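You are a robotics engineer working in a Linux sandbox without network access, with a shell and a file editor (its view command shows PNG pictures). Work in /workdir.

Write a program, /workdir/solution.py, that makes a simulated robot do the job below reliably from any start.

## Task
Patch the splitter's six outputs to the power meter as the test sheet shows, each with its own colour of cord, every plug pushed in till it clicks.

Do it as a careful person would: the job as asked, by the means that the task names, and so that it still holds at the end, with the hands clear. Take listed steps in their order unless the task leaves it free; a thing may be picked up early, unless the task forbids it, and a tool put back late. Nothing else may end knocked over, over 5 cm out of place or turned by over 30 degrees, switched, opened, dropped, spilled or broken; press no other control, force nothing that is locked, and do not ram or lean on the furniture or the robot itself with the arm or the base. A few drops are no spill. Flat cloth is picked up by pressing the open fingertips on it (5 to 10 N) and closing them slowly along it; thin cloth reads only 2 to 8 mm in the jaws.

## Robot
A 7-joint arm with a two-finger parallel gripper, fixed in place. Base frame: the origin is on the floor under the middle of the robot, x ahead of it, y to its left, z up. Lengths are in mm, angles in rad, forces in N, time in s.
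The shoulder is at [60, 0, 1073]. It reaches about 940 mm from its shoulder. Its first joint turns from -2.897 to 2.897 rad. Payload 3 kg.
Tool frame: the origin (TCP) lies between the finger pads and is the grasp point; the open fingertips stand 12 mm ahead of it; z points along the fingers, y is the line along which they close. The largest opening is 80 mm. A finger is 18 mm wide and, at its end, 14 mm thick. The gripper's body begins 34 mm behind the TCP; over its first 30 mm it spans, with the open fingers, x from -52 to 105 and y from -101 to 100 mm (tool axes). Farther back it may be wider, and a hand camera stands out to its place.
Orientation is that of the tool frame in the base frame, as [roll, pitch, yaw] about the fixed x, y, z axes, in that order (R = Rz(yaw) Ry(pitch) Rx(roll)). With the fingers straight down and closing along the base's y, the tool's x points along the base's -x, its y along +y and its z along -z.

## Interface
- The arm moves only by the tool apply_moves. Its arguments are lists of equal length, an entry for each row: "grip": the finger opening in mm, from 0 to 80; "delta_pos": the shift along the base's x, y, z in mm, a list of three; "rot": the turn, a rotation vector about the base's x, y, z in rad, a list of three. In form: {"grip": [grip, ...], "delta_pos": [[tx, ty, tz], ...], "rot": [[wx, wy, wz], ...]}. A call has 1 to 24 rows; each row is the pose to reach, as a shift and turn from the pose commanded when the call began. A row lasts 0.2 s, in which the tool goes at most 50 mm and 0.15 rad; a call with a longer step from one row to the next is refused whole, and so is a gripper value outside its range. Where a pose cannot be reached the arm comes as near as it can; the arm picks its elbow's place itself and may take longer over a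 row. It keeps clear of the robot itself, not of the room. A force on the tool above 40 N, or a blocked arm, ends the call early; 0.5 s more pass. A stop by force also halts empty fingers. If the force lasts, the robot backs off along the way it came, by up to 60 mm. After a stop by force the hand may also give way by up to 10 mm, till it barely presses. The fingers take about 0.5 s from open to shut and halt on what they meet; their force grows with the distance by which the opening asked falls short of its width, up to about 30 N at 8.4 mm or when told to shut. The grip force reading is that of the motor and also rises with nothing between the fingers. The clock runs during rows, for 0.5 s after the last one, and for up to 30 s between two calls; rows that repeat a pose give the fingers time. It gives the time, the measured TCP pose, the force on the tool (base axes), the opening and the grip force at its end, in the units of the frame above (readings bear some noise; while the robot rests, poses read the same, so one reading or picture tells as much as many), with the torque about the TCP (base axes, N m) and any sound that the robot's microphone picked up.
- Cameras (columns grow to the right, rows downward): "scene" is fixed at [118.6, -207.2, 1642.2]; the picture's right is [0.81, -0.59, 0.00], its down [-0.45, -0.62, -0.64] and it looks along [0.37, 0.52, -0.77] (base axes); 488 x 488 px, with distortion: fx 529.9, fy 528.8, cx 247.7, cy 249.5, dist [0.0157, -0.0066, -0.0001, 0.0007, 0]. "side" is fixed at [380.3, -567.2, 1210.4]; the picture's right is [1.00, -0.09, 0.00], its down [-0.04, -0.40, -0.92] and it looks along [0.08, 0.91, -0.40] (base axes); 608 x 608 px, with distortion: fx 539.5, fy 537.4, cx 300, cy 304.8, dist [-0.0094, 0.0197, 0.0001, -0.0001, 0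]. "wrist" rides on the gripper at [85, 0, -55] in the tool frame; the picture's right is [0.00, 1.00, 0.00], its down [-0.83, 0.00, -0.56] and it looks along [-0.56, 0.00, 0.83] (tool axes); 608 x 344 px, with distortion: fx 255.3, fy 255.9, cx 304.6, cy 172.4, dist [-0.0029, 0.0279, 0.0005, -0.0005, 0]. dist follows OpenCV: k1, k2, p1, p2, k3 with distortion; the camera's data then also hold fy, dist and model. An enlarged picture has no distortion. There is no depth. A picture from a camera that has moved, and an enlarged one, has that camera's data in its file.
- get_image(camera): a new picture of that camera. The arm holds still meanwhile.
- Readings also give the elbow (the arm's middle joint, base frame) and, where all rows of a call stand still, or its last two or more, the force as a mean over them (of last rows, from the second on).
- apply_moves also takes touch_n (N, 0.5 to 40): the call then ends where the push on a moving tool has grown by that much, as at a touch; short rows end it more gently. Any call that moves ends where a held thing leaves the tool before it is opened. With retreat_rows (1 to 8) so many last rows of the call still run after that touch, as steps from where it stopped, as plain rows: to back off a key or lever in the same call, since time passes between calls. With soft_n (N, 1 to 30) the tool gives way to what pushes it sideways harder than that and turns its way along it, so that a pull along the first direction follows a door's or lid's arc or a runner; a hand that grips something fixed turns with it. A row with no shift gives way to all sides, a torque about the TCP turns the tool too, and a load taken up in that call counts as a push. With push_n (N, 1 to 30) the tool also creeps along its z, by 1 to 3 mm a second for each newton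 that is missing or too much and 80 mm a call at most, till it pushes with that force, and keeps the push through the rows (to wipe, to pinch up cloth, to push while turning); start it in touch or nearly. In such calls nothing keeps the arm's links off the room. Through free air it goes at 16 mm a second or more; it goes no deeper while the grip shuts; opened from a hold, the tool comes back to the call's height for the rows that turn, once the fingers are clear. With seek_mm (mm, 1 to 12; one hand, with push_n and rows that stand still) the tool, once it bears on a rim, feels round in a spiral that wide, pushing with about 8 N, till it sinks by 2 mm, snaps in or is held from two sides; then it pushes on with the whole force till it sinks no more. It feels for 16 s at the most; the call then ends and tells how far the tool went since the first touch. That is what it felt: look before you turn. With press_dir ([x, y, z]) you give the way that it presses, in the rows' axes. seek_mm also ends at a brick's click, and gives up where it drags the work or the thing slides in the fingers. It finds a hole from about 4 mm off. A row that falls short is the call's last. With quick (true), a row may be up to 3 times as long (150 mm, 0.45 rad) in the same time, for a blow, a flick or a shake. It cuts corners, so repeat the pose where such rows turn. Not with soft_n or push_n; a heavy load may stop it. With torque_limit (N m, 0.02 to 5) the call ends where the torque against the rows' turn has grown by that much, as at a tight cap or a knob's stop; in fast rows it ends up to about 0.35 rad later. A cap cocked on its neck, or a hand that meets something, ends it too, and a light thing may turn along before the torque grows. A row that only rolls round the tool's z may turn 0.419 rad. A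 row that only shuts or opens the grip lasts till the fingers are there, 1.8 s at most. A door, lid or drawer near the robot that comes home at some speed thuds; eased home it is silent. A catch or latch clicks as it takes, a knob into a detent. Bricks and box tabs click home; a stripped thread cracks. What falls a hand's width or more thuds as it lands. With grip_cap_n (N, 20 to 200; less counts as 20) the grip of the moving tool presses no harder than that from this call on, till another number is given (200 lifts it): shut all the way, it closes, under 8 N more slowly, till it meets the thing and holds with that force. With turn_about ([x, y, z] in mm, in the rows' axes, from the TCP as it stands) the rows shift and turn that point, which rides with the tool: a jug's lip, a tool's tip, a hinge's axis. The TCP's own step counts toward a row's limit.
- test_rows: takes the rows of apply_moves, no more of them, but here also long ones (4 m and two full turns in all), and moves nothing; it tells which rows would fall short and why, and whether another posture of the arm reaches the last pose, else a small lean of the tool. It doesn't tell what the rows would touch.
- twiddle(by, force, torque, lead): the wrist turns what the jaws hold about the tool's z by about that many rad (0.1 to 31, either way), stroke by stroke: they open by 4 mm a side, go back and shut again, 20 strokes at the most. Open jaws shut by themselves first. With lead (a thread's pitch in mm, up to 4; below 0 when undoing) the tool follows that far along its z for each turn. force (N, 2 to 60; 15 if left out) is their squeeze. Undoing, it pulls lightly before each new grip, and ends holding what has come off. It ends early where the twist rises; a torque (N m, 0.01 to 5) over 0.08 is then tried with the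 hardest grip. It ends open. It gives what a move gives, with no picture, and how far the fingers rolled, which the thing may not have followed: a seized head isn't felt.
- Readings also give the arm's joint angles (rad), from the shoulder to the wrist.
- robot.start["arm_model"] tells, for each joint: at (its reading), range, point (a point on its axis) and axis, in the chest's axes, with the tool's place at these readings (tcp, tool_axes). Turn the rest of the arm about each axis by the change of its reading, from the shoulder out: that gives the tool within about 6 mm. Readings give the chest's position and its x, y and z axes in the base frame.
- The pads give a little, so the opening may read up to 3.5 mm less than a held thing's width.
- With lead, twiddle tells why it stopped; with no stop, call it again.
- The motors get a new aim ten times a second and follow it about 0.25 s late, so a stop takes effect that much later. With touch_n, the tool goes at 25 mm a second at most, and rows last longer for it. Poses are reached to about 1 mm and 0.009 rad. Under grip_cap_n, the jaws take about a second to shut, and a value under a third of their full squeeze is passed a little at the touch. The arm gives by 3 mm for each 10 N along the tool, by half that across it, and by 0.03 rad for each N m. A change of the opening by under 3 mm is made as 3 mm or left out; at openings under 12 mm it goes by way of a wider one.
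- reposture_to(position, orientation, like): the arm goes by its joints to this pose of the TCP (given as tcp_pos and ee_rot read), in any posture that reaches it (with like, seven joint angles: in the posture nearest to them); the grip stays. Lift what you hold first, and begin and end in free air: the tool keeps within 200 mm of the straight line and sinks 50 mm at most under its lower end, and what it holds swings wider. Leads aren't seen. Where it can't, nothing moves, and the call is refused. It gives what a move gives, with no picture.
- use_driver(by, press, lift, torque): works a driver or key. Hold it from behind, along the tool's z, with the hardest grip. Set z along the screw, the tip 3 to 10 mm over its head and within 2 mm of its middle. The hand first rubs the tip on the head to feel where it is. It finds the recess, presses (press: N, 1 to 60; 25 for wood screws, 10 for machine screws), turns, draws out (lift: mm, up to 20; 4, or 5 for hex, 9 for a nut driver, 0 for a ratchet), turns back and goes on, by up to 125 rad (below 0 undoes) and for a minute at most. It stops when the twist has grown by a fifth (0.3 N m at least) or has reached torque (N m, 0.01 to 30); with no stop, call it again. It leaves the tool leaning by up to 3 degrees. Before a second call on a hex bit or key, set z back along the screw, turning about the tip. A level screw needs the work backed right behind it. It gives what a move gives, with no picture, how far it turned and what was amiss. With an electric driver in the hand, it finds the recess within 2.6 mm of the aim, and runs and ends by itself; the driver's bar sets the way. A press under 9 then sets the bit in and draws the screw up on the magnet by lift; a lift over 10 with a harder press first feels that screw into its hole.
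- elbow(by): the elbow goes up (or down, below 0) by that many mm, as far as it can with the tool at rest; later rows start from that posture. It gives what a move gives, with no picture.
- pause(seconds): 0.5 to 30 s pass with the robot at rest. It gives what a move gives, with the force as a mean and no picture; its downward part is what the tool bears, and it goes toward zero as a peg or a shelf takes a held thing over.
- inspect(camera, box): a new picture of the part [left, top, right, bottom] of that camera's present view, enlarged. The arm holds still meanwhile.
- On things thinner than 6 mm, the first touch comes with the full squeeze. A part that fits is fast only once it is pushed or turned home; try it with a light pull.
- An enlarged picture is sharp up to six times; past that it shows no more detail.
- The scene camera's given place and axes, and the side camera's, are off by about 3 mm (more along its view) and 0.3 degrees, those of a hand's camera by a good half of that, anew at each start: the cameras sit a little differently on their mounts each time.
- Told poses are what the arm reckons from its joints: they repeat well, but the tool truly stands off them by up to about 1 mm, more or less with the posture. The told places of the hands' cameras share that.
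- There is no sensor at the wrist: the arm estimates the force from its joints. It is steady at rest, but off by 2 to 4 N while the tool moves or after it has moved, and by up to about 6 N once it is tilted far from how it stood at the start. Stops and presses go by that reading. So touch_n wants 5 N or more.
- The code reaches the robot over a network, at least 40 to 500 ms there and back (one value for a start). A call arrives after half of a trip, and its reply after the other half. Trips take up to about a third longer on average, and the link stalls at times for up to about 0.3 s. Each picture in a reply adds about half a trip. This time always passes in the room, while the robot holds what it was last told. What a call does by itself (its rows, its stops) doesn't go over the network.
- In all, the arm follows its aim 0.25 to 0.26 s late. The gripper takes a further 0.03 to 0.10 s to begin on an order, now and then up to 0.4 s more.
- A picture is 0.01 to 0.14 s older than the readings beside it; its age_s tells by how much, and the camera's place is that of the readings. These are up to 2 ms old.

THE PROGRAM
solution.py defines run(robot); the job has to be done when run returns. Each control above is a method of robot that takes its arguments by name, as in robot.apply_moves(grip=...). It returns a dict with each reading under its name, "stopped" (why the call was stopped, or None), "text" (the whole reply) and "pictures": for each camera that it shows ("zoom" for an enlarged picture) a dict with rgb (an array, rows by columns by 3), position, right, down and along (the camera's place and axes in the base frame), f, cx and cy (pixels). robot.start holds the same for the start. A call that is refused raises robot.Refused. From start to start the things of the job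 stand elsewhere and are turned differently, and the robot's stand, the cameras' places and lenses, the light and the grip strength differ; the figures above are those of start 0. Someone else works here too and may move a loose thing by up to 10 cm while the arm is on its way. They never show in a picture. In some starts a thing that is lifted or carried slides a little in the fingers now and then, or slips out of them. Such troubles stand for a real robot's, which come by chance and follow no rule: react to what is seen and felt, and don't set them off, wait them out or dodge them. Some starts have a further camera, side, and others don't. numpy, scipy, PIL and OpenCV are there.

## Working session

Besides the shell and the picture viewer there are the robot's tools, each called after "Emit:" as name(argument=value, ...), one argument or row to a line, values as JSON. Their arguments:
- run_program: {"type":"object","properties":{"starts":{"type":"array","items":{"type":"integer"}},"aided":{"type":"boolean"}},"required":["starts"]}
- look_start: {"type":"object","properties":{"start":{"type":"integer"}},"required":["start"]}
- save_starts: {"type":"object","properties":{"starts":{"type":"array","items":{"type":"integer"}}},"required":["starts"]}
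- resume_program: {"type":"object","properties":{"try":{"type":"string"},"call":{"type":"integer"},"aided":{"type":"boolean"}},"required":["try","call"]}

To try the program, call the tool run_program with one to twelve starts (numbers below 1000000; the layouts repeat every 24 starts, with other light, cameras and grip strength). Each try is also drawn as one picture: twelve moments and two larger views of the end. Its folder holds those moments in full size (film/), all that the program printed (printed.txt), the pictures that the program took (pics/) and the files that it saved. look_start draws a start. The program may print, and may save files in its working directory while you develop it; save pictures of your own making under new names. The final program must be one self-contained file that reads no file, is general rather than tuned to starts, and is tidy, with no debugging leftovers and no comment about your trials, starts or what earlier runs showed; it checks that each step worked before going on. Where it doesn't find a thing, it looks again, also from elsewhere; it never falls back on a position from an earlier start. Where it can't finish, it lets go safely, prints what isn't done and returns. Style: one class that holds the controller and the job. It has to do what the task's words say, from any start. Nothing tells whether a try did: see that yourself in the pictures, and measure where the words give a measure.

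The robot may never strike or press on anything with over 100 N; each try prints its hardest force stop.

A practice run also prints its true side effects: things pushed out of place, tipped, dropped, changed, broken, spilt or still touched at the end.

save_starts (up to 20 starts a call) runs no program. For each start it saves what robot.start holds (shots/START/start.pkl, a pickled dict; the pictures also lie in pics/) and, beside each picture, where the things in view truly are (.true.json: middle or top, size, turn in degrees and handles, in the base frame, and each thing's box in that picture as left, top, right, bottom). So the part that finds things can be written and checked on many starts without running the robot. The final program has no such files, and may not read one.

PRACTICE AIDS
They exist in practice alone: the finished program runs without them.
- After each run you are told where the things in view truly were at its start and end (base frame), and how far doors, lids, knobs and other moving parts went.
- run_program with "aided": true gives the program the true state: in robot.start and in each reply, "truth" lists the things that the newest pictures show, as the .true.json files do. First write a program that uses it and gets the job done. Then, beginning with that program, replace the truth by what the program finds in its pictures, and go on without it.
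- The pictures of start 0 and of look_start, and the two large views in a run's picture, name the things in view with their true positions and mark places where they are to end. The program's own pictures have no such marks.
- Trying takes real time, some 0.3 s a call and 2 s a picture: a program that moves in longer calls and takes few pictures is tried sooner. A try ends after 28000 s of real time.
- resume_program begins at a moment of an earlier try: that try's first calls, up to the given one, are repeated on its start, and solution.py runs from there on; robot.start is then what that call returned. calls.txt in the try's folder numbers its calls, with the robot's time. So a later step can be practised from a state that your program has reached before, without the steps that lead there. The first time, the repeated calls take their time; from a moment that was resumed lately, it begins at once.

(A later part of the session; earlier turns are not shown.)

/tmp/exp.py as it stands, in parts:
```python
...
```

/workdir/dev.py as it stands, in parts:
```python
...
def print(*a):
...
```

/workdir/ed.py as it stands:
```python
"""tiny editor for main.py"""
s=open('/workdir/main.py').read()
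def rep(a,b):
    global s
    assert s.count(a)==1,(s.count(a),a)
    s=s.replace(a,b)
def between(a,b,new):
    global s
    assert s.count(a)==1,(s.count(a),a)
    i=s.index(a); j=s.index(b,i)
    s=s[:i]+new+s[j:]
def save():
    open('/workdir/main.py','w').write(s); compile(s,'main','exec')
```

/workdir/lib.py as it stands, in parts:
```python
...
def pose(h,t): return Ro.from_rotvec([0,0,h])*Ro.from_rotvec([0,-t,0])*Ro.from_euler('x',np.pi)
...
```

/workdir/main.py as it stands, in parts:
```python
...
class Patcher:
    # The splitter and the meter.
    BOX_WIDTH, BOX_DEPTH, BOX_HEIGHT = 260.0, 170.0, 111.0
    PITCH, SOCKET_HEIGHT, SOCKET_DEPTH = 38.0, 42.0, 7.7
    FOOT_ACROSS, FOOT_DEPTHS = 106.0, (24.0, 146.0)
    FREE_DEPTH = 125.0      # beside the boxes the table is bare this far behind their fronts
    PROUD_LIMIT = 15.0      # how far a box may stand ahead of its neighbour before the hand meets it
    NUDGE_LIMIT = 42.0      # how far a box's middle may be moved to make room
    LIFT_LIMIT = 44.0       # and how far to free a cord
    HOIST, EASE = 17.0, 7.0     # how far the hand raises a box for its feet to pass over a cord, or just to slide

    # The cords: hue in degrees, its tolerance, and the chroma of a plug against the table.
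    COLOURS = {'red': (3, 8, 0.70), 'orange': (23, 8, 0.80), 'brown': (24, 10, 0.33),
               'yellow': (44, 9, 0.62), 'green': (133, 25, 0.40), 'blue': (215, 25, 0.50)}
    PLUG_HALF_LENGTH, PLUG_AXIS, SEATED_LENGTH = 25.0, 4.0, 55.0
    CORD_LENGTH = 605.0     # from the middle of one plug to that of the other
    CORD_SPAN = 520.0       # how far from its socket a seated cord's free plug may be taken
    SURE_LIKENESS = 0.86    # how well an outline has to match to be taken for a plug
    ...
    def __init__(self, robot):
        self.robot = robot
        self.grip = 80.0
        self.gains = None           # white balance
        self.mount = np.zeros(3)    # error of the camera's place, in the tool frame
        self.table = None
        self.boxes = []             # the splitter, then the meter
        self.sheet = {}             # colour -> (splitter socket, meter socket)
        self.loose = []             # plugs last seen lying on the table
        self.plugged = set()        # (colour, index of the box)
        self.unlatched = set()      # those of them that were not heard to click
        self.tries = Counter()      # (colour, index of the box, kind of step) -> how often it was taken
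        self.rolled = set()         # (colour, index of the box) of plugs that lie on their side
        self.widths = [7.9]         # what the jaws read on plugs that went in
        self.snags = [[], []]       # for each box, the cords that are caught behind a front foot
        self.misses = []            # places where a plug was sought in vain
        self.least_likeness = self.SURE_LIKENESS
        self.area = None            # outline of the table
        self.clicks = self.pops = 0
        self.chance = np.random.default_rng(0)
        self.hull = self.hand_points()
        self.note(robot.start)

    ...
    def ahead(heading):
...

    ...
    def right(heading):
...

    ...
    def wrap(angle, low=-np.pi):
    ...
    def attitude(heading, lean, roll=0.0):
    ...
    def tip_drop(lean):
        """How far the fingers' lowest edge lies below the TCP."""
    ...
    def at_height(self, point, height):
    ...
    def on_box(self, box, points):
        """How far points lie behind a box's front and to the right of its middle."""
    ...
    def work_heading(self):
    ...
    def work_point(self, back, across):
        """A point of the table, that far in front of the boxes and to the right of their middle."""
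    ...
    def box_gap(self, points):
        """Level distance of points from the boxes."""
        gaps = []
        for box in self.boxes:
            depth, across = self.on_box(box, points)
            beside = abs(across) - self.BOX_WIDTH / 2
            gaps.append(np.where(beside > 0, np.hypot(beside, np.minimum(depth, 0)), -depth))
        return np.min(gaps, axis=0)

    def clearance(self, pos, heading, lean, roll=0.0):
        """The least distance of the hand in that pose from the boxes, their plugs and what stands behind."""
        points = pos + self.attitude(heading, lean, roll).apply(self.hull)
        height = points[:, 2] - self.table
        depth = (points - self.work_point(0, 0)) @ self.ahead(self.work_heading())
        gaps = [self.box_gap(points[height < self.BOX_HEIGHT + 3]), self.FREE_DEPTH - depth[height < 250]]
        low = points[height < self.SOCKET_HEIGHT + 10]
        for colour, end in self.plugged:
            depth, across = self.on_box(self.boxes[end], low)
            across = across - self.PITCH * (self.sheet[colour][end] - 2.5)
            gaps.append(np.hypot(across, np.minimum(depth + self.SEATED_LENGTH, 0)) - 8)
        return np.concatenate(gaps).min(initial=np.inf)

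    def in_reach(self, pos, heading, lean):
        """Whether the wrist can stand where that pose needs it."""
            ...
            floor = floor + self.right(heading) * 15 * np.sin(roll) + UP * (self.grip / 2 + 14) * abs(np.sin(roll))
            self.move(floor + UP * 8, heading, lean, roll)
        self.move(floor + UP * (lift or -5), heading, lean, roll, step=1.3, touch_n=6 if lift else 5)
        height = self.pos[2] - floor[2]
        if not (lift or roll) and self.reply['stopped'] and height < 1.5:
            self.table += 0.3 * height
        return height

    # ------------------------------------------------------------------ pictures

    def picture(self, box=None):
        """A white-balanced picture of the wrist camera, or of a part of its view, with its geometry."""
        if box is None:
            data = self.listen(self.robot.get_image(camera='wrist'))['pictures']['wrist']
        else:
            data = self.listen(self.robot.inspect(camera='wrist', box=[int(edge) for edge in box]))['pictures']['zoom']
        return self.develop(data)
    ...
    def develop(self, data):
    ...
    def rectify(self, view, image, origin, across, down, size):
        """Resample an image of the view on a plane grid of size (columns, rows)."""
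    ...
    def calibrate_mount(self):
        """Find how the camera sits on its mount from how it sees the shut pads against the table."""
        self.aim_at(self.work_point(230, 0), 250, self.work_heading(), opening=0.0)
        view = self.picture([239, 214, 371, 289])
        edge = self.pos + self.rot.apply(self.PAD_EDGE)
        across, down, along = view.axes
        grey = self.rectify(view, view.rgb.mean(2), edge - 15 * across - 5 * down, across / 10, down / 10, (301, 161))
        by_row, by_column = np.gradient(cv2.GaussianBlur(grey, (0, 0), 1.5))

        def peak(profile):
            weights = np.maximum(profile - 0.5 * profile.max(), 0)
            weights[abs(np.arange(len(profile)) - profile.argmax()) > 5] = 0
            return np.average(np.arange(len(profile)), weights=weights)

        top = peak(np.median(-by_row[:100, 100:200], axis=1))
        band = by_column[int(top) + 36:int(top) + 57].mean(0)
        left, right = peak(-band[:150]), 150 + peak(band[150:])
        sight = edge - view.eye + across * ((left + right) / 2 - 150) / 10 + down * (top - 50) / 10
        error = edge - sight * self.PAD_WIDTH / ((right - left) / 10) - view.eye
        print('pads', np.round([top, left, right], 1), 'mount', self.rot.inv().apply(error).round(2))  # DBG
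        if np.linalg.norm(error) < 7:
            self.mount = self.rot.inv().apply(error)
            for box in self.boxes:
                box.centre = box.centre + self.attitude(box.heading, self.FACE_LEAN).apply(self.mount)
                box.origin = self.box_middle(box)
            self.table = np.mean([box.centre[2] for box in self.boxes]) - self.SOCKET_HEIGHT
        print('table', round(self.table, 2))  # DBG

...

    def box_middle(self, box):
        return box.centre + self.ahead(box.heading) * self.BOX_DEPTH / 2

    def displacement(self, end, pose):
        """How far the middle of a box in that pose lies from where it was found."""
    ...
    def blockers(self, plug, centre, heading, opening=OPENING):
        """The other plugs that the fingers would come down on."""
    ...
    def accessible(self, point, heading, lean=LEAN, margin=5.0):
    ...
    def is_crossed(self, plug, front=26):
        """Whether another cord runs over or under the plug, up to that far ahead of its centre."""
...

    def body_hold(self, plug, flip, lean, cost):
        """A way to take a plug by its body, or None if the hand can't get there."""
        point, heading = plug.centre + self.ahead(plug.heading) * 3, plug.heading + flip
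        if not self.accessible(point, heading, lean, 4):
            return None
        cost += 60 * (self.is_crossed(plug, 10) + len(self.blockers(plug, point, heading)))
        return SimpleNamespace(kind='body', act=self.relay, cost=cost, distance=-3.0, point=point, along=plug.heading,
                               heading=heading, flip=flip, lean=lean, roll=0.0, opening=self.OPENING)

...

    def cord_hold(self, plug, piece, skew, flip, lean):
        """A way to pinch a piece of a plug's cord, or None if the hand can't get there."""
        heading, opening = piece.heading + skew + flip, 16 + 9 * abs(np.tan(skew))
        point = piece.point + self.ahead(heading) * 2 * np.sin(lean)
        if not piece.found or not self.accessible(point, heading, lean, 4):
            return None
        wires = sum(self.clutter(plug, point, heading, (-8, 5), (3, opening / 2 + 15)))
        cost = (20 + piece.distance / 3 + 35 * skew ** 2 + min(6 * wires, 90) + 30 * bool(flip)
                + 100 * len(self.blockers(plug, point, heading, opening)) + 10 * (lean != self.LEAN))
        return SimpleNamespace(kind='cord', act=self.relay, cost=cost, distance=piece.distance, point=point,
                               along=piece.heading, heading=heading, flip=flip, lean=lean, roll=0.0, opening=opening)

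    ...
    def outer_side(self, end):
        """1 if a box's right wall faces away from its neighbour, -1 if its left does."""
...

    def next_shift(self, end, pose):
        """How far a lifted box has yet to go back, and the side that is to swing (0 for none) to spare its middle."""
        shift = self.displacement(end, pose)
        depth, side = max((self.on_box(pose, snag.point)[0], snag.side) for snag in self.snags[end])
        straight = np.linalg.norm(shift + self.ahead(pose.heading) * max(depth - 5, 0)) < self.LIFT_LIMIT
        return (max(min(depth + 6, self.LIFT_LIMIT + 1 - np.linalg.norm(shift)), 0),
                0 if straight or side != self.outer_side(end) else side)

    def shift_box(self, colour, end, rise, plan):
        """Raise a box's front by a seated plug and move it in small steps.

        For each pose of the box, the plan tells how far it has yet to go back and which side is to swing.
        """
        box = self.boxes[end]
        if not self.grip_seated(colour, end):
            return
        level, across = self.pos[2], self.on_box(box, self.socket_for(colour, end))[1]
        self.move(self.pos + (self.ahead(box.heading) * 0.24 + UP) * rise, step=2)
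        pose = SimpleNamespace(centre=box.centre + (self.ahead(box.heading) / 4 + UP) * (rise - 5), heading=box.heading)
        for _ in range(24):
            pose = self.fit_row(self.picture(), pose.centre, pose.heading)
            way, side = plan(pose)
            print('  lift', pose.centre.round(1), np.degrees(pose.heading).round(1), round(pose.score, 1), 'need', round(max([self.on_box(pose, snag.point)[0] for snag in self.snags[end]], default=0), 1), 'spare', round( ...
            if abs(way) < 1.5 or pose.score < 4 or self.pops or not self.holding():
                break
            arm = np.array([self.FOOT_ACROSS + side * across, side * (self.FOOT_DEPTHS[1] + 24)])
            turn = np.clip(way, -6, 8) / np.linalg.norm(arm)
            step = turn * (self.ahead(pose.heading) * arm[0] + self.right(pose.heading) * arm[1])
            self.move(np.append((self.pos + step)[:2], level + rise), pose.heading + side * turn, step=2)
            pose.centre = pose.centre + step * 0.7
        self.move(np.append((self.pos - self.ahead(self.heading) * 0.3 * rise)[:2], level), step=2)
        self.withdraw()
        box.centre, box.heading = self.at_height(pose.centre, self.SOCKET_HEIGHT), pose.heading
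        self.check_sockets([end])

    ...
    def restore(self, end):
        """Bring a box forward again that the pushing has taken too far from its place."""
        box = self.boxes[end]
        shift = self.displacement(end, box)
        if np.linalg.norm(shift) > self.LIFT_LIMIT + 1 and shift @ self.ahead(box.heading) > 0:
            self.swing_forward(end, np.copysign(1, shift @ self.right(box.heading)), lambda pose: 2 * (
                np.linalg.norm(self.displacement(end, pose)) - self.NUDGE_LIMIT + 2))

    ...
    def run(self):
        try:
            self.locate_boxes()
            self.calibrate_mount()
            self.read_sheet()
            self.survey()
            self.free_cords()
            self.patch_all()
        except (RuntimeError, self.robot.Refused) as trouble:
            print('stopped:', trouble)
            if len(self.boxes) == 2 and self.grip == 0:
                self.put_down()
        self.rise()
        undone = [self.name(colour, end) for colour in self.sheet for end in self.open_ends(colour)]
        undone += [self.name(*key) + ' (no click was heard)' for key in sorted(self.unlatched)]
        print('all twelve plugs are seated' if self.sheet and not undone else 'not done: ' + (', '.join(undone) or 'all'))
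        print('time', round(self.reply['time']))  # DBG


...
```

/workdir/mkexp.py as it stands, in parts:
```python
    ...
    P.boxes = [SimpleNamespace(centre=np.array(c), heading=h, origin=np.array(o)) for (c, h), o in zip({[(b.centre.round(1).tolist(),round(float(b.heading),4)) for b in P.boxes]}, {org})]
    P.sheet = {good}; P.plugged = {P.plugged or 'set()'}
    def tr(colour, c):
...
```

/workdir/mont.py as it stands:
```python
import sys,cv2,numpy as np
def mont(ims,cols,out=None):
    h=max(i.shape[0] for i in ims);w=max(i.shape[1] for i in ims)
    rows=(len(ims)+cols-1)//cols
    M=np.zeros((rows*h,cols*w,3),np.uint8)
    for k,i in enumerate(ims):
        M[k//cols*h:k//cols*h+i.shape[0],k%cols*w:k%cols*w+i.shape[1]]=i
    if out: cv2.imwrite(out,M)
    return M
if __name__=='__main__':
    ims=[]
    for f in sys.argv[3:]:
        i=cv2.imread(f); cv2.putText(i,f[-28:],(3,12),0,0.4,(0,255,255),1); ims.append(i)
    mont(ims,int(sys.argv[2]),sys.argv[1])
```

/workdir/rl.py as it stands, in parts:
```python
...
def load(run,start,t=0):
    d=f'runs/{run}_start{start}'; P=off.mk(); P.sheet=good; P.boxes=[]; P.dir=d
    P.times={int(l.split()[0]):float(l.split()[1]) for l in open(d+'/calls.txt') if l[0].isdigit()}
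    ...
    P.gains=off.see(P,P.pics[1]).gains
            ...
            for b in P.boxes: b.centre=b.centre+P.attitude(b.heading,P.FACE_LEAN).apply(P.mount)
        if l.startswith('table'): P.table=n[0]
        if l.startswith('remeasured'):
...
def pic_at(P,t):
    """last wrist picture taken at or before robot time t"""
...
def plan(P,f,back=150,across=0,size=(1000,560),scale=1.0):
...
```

```bash
cd /workdir && cat pl.py && cat > /tmp/a.py <<'EOF'
from rl import *
P=load('073',206,318)
print([(b.centre.round(),np.degrees(b.heading).round(1)) for b in P.boxes])
for pt in ([29,-655,744.],):
  for h in (-172,8):
    for lean in (27,8,0,-15):
        pos=P.at_height(np.array(pt),P.tip_drop(np.radians(lean)))
        pts=pos+P.attitude(np.radians(h),np.radians(lean)).apply(P.hull); hh=pts[:,2]-P.table
        d=(pts-P.work_point(0,0))@P.ahead(P.work_heading())
        print(h,lean,P.in_reach(pos,np.radians(h),np.radians(lean)),round(P.clearance(pos,np.radians(h),np.radians(lean)),1),'box',P.box_gap(pts[hh<114]).min().round(1),'depth',d[hh<250].max().round(1))
ims=[plan(P,pic_at(P,t),back=60,size=(1000,420),scale=1.0) for t in (165,322,452)]
cv2.imwrite('v/a.png',np.vstack(ims))
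EOF
PYTHONPATH=/workdir python3 /tmp/a.py
```

```text
"""pl.py RUN START T...: plan views round the handled plug at these times"""
import sys,re,rl,cv2,numpy as np,off
from mont import mont
ims=[]; run,s=sys.argv[1:3]
for t in sys.argv[3:]:
    P=rl.load(run,s,float(t)); f=rl.pic_at(P,float(t)); v=off.see(P,f)
    c=None
    for l in open(P.dir+'/log.txt'):
        m=re.match(r'(\d+) handle \w+ \d \[\s*(\S+)\s+(\S+?)\s*\]',l)
        if m and int(m[1])<=float(t)+1: c=np.array([float(m[2]),float(m[3]),P.table+3])
    h=P.work_heading(); R,A=P.right(h),P.ahead(h); S=0.95; n=400
    im=P.rectify(v,v.rgb,c-R*n/2/S+A*n*0.55/S,R/S,-A/S,(n,n))
    im=np.ascontiguousarray(np.clip(im[...,::-1]*1.1,0,255).astype(np.uint8)); cv2.putText(im,f'{s}:{t}',(2,14),0,0.5,(0,0,255),1); ims.append(im)
mont(ims,3,'v/a.png')Traceback (most recent call last):
  File "/tmp/a.py", line 1, in <module>
    from rl import *
  File "/workdir/rl.py", line 2, in <module>
    import re,glob,numpy as np,off,cv2
  File "/workdir/off.py", line 2, in <module>
    import json,pickle,glob,cv2,numpy as np,time
ModuleNotFoundError: No module named 'cv2'
```

View /workdir/v/a.png

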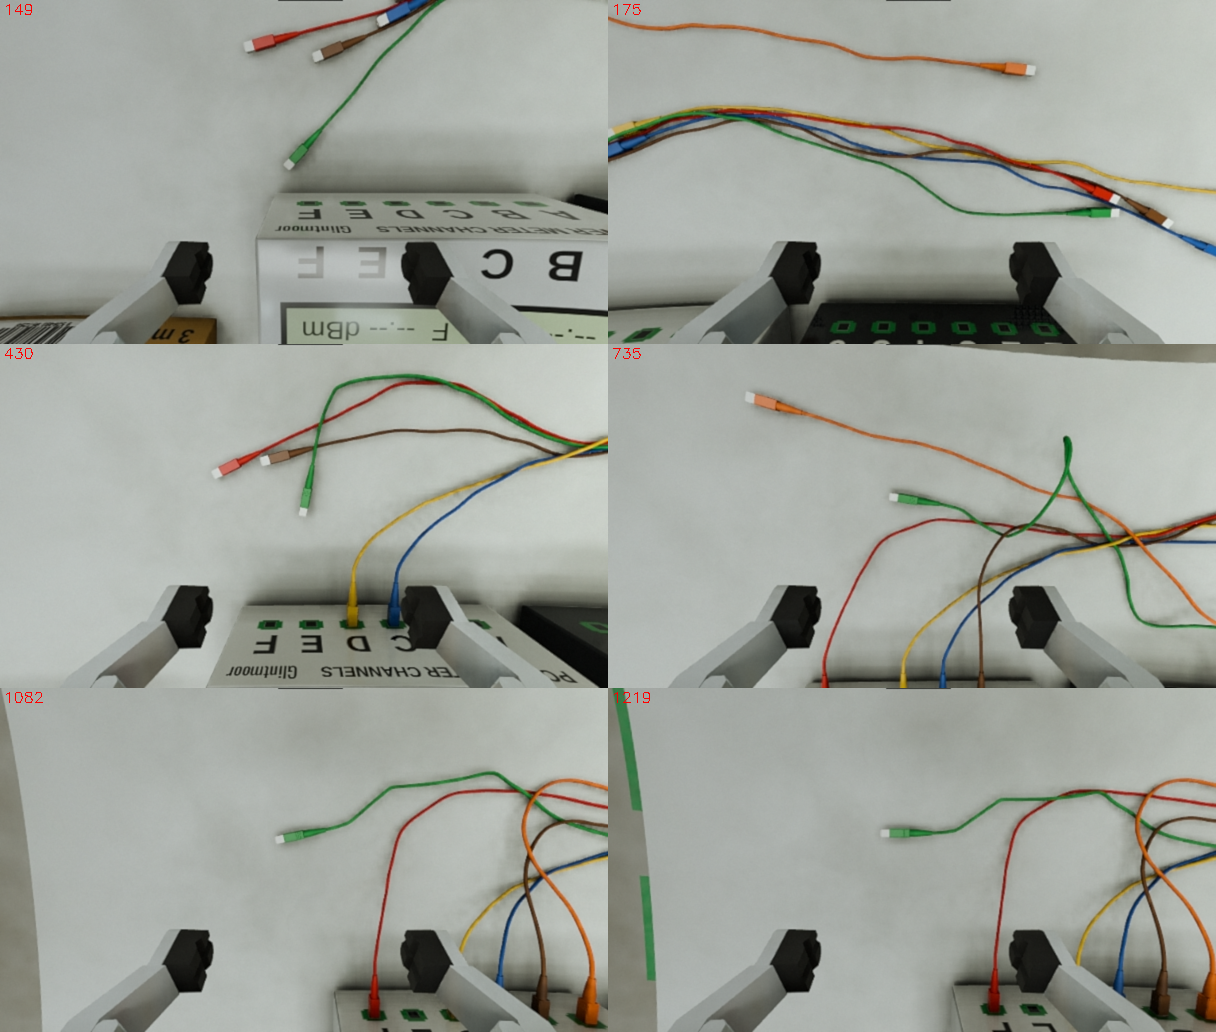

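```bash
cd /workdir && cp /tmp/a.py _a.py && python3 _a.py
```

```text
[(array([ 535., -618.,  782.]), np.float64(-95.3)), (array([ 207., -618.,  784.]), np.float64(-80.0))]
-172 27 True -108.5 box -108.5 depth 122.7
-172 8 True -24.2 box -24.2 depth 124.4
-172 0 True -24.0 box -24.0 depth 125.6
-172 -15 True -23.3 box -23.3 depth 128.0
8 27 True -5.7 box 25.2 depth 130.7
8 8 True -1.9 box 6.5 depth 126.9
8 0 True -0.6 box 0.0 depth 125.6
8 -15 True -93.7 box -93.7 depth 123.7
```

View /workdir/v/a.png

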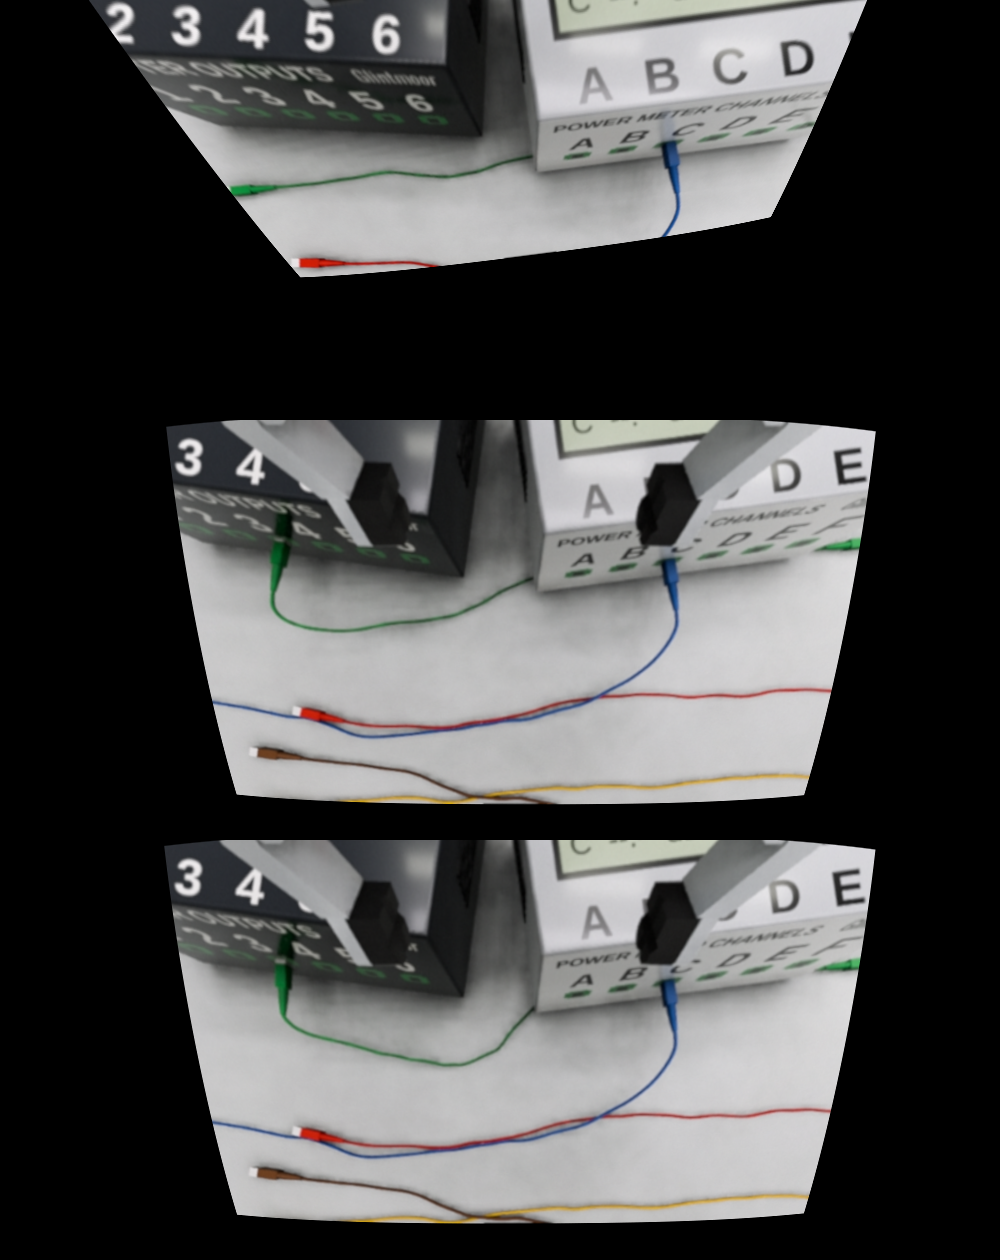

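```bash
cd /workdir && for f in runs/0[5-7]*/log.txt; do if grep -q "  lift" $f; then echo "$f $(grep '  lift' $f | grep -v 'need 0 ' | sed -n '1p;$p' | sed 's/.*\] \(\S*\) \S* need \(\S*\) spare \(\S*\).*/h\1 n\2 s\3/' | tr '\n' ' ') | $(grep -A14 '  lift' $f | grep 'wall\|moved' | head -4 | sed 's/remeasured.*moved/m/' | tr -d '\n')"; fi; done | cut -c1-200; ls shots | head -30 | tr '\n' ' '; python3 - <<'EOF'
import json,glob
names=set()
for f in glob.glob('shots/*/pics/*.true.json'):
    d=json.load(open(f))
    for t in (d if isinstance(d,list) else d.get('things',[])): names.add(t.get('name'))
print(names)
EOF
```

```text
runs/050_start14/log.txt h-85.3 n53.8 s39.6 h-79.9 n13.0 s0.9  | m 41.5  wall -1 green 19.0 0.79  wall 1 green 8.0 0.97
runs/050_start2/log.txt h-9.3 n67.0 s42.5 h3.5 n0.7 s0.8  | m 41.5  wall -1 red -12.0 0.46  wall -1 orange -12.0 0.24  wall 1 red 4.0 1.0
runs/050_start20/log.txt h48.6 n61.2 s40.6 h35.0 n-7.0 s-1.0  | m 40.7  wall -1 green -5.0 0.97  wall 1 green -4.0 0.94
runs/050_start4/log.txt h4.0 n40.8 s43.4 h-1.9 n-6.3 s-0.3  | m 31.0  wall -1 green -7.0 0.93
runs/065_start100/log.txt h4.7 n43.7 s38.8 h-3.4 n-6.3 s-0.3  | m 33.3  wall -1 green -3.0 0.93
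runs/065_start110/log.txt h-85.1 n51.5 s41.8 h-82.0 n5.7 s1.1  | m 40.3  wall -1 green 8.0 0.97  wall 1 green 10.0 0.97
runs/065_start116/log.txt h48.9 n61.6 s42.4 h35.1 n-6.0 s0.0  | m 38.4  wall -1 green -5.0 0.95  wall 1 green -4.0 0.93
runs/065_start98/log.txt h-9.9 n66.5 s41.9 h5.8 n-6.7 s-0.7  | m 39.4  wall -1 red -7.0 0.88  wall -1 orange -7.0 0.14  wall -1 green -11.0 0.08
runs/072_start98/log.txt  | m 38.3
runs/073_start206/log.txt h-85.2 n54.5 s42.3 h-79.9 n10.7 s0.3  | m 41.7  wall -1 green 18.0 0.81  wall 1 green 7.0 0.95m 13.4
0 1 10 11 12 13 14 15 16 17 18 19 2 20 21 22 23 24 25 26 27 28 29 3 30 31 32 33 34 35 {'yellow patch cord', 'red plug', 'orange patch cord', 'green plug', 'orange plug', 'blue patch cord', 'brown patch cord', 'green patch cord', 'brown plug', 'blue plug', 'red patch cord'}
```

```bash
cd /workdir && cat > _a.py <<'EOF'
from rl import *
import pickle
from mont import mont
poses={}
for f in sorted(glob.glob('runs/0[5-7]*/log.txt')):
    m=re.match(r'runs/(\d+)_start(\d+)',f)
    if open(f).readline().startswith('box'): poses[int(m[2])%24]=(m[1],int(m[2]))
ims=[]
for lay in sorted(poses):
    P=load(*poses[lay],0)
    st=pickle.load(open(f'shots/{lay}/start.pkl','rb'))
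    P.mount=np.zeros(3); P.gains=None
    v=P.develop(st['pictures']['scene']); h=P.work_heading()
    S=0.25; o=P.work_point(-400,-600)
    im=P.rectify(v,v.rgb,o,P.right(h)/S,-P.ahead(h)/S,(300,125))
    im=np.ascontiguousarray(np.clip(im[...,::-1]*1.1,0,255).astype(np.uint8))
    for d,c in ((0,(255,0,0)),(125,(0,0,255)),(175,(0,200,0))): cv2.line(im,(0,int((400-d)*S)),(300,int((400-d)*S)),c,1)
    cv2.putText(im,str(lay),(2,120),0,0.5,(0,0,255),1); ims.append(im)
mont(ims,4,'v/a.png')
EOF
python3 _a.py
```

```text
(no output)
```

View /workdir/v/a.png

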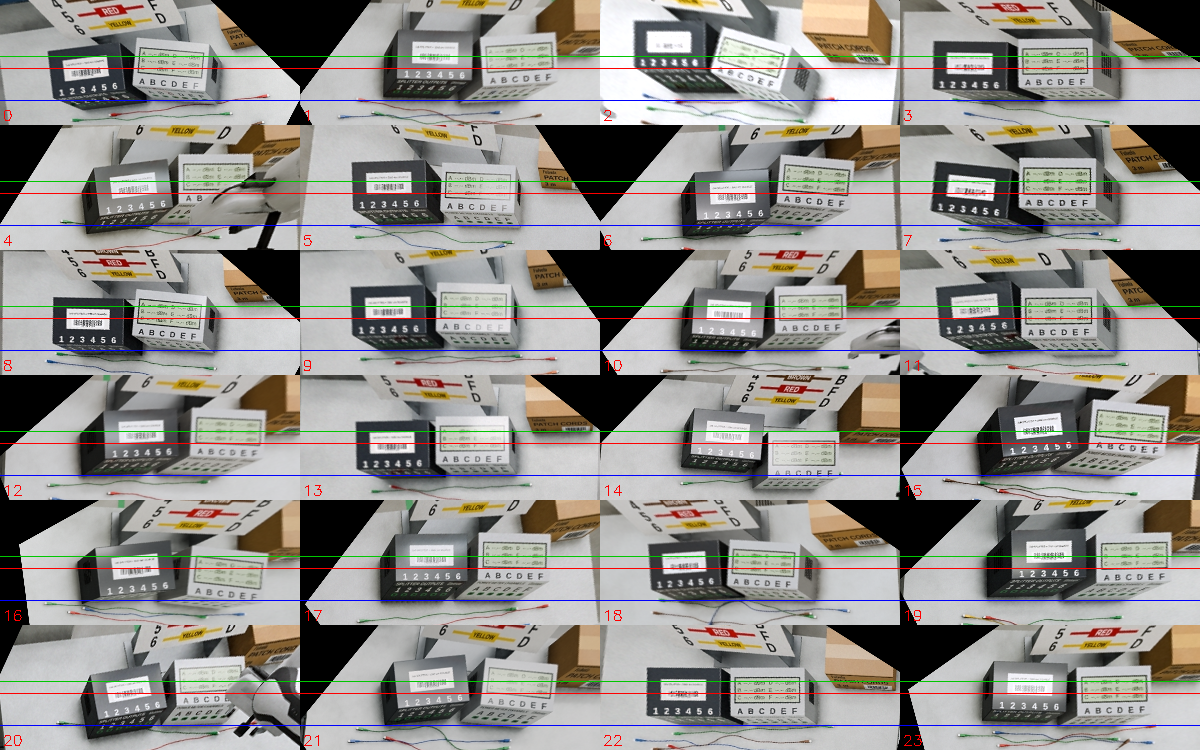

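```bash
cd /workdir && cat > /tmp/e3.py <<'EOF'
from ed import *
rep("""    LIFT_LIMIT = 44.0       # and how far to free a cord
""","""    REST_LIMIT = 45.0       # how far it may be left from its place
    LIFT_LIMIT = 58.0       # and how far it may be taken for a while, to free a cord
""")
rep("""        self.area = None            # outline of the table
""","""        self.area = None            # outline of the table
        self.backdrop = None        # the line from which on other things may stand: a point and a normal
""")
rep("""        depth = (points - self.work_point(0, 0)) @ self.ahead(self.work_heading())
        gaps = [self.box_gap(points[height < self.BOX_HEIGHT + 3]), self.FREE_DEPTH - depth[height < 250]]
""","""        gaps = [self.box_gap(points[height < self.BOX_HEIGHT + 3]),
                (self.backdrop[0] - points[height < 250]) @ self.backdrop[1]]
""")
rep("""                for box in self.boxes:
                    box.origin = self.box_middle(box)
                    print('box', box.centre.round(1), np.degrees(box.heading).round(1), round(box.score, 1))  # DBG
                return
""","""                for box in self.boxes: print('box', box.centre.round(1), np.degrees(box.heading).round(1), round(box.score, 1))  # DBG
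                return
""")
rep("""                box.origin = self.box_middle(box)
            self.table = np.mean([box.centre[2] for box in self.boxes]) - self.SOCKET_HEIGHT
""","""            self.table = np.mean([box.centre[2] for box in self.boxes]) - self.SOCKET_HEIGHT
""")
rep("""    def box_middle(self, box):""","""    def note_places(self):
        \"\"\"Remember where the boxes stand before anything is touched.\"\"\"
        for box in self.boxes:
            box.origin = self.box_middle(box)
        self.backdrop = self.work_point(-self.FREE_DEPTH, 0), self.ahead(self.work_heading())

    def box_middle(self, box):""")
rep("""            self.calibrate_mount()
""","""            self.calibrate_mount()
            self.note_places()
""")
between("    def next_shift(self, end, pose):","    def shift_box(",'''    def next_shift(self, end, pose):
        """How far a lifted box has yet to go back, and the side that is to swing (0 for none) to spare its middle."""
        shift, side = self.displacement(end, pose), self.outer_side(end)
        outer, inner = (max((self.on_box(pose, snag.point)[0] for snag in self.snags[end] if snag.side == wall),
                            default=-np.inf) for wall in (side, -side))
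        depth, used = max(outer, inner), np.linalg.norm(shift)
        straight = np.linalg.norm(shift + self.ahead(pose.heading) * max(depth - 5, 0)) < self.NUDGE_LIMIT + 2
        return (max(min(depth + 6, self.REST_LIMIT - used), min(depth, self.LIFT_LIMIT - used), 0),
                0 if straight or outer < inner + 5 else side)

''')
rep("np.linalg.norm(shift) > self.LIFT_LIMIT + 1 and","np.linalg.norm(shift) > self.REST_LIMIT and")
between("    def body_hold(self, plug, flip, lean, cost):","    def cord_hold(",'''    def body_hold(self, plug, flip, lean, cost, skew=0.0):
        """A way to take a plug by its body, or None if the hand can't get there."""
        point, heading = plug.centre + self.ahead(plug.heading) * 3, plug.heading + flip + skew
        opening = self.OPENING + 22 * abs(np.tan(skew))
        if not self.accessible(point, heading, lean, 4):
            return None
        cost += 60 * (abs(skew) + self.is_crossed(plug, 10) + len(self.blockers(plug, point, heading, opening)))
        return SimpleNamespace(kind='body', act=self.relay, cost=cost, distance=-3.0, point=point, along=plug.heading,
                               heading=heading, flip=flip, lean=lean, roll=0.0, opening=opening)

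    def list_body_holds(self, plug):
        """The ways to take a plug by its body for laying it elsewhere; askew only if there is no straight one."""
        ways = (0, self.LEAN, 40), (0, self.STEEP, 50), (np.pi, self.LEAN, 70), (np.pi, self.STEEP, 70)
        for skew in np.radians((0, 25, 38, 48)):
            holds = [self.body_hold(plug, *way, turn) for way in ways for turn in {skew, -skew}]
            if any(holds):
                return [hold for hold in holds if hold]
        return []

''')
save()
EOF
PYTHONPATH=/workdir python3 /tmp/e3.py && sed -i "s/        if l.startswith('table'): P.table=n\[0\]/        if l.startswith('table'): P.table=n[0]; P.note_places()/" rl.py && sed -i "s/    P.sheet = {good}; P.plugged/    P.backdrop = tuple(np.array({np.array(P.backdrop).round(4).tolist()}))\n    P.sheet = {good}; P.plugged/" mkexp.py && sed -i 's/^org=\[\]$/org=[b.origin.round(1).tolist() for b in P.boxes]/; /^for l in open(P.dir+.\/log.txt.):$/,/org.append/d' mkexp.py && cat mkexp.py | head -14 && cat > _a.py <<'EOF'
from rl import *
P=load('073',206,318)
for c,h in (((207,-618),-80),((214,-626),-82),((214,-630),-81)):
  P.boxes[1].centre[:2]=c; P.boxes[1].heading=np.radians(h)
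  for pc in ([29,-655,744.],[26,-659,744.],[35,-656,744.]):
    plug=NS(centre=np.array(pc),heading=np.radians(-172),colour='green')
    P.is_crossed=lambda *a:False
    print(c,pc,[(round(np.degrees(P.wrap(h.heading))),round(np.degrees(h.lean)),round(h.cost),round(P.clearance(P.at_height(h.point,P.tip_drop(h.lean)),h.heading,h.lean),1)) for h in P.list_body_holds(plug)])
EOF
python3 _a.py
```

```text
"""mkexp.py RUN START T BODY: solution.py that resumes with the state of that run at time T"""
import sys,subprocess
from rl import *
run,start,t=sys.argv[1],int(sys.argv[2]),int(sys.argv[3])
P=load(run,start,t)
P0=load(run,start,0)
org=[b.origin.round(1).tolist() for b in P.boxes]
pre=f'''def run(robot):
    P = Patcher(robot); P.table = {P.table}; P.mount = np.array({P.mount.tolist()}); P.gains = np.array({P.gains.round(4).tolist()})
    P.boxes = [SimpleNamespace(centre=np.array(c), heading=h, origin=np.array(o)) for (c, h), o in zip({[(b.centre.round(1).tolist(),round(float(b.heading),4)) for b in P.boxes]}, {org})]
    P.backdrop = tuple(np.array({np.array(P.backdrop).round(4).tolist()}))
    P.sheet = {good}; P.plugged = {P.plugged or 'set()'}
    def tr(colour, c):
        t = min((t for t in P.truth if t['name'] == colour + ' plug'), key=lambda t: np.linalg.norm(np.array(t['centre']) - c))
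(207, -618) [29, -655, 744.0] [(-30, 27, 110, np.float64(5.1))]
(207, -618) [26, -659, 744.0] [(-40, 27, 120, np.float64(12.7))]
(207, -618) [35, -656, 744.0] [(-40, 27, 120, np.float64(15.3))]
(214, -626) [29, -655, 744.0] [(-30, 27, 110, np.float64(5.1))]
(214, -626) [26, -659, 744.0] [(-40, 27, 120, np.float64(12.7))]
(214, -626) [35, -656, 744.0] [(-40, 27, 120, np.float64(15.3))]
(214, -630) [29, -655, 744.0] [(-30, 27, 110, np.float64(5.1))]
(214, -630) [26, -659, 744.0] [(-40, 27, 120, np.float64(12.7))]
(214, -630) [35, -656, 744.0] [(-40, 27, 120, np.float64(15.3))]
```

```bash
cd /workdir && cat > /tmp/e4.py <<'EOF'
from ed import *
rep("            if len(self.boxes) == 2 and self.grip == 0:\n","            if self.backdrop and self.grip == 0:\n")
save()
EOF
PYTHONPATH=/workdir python3 /tmp/e4.py && CAP=2200 python3 dev.py
```

```text
(no output)
```

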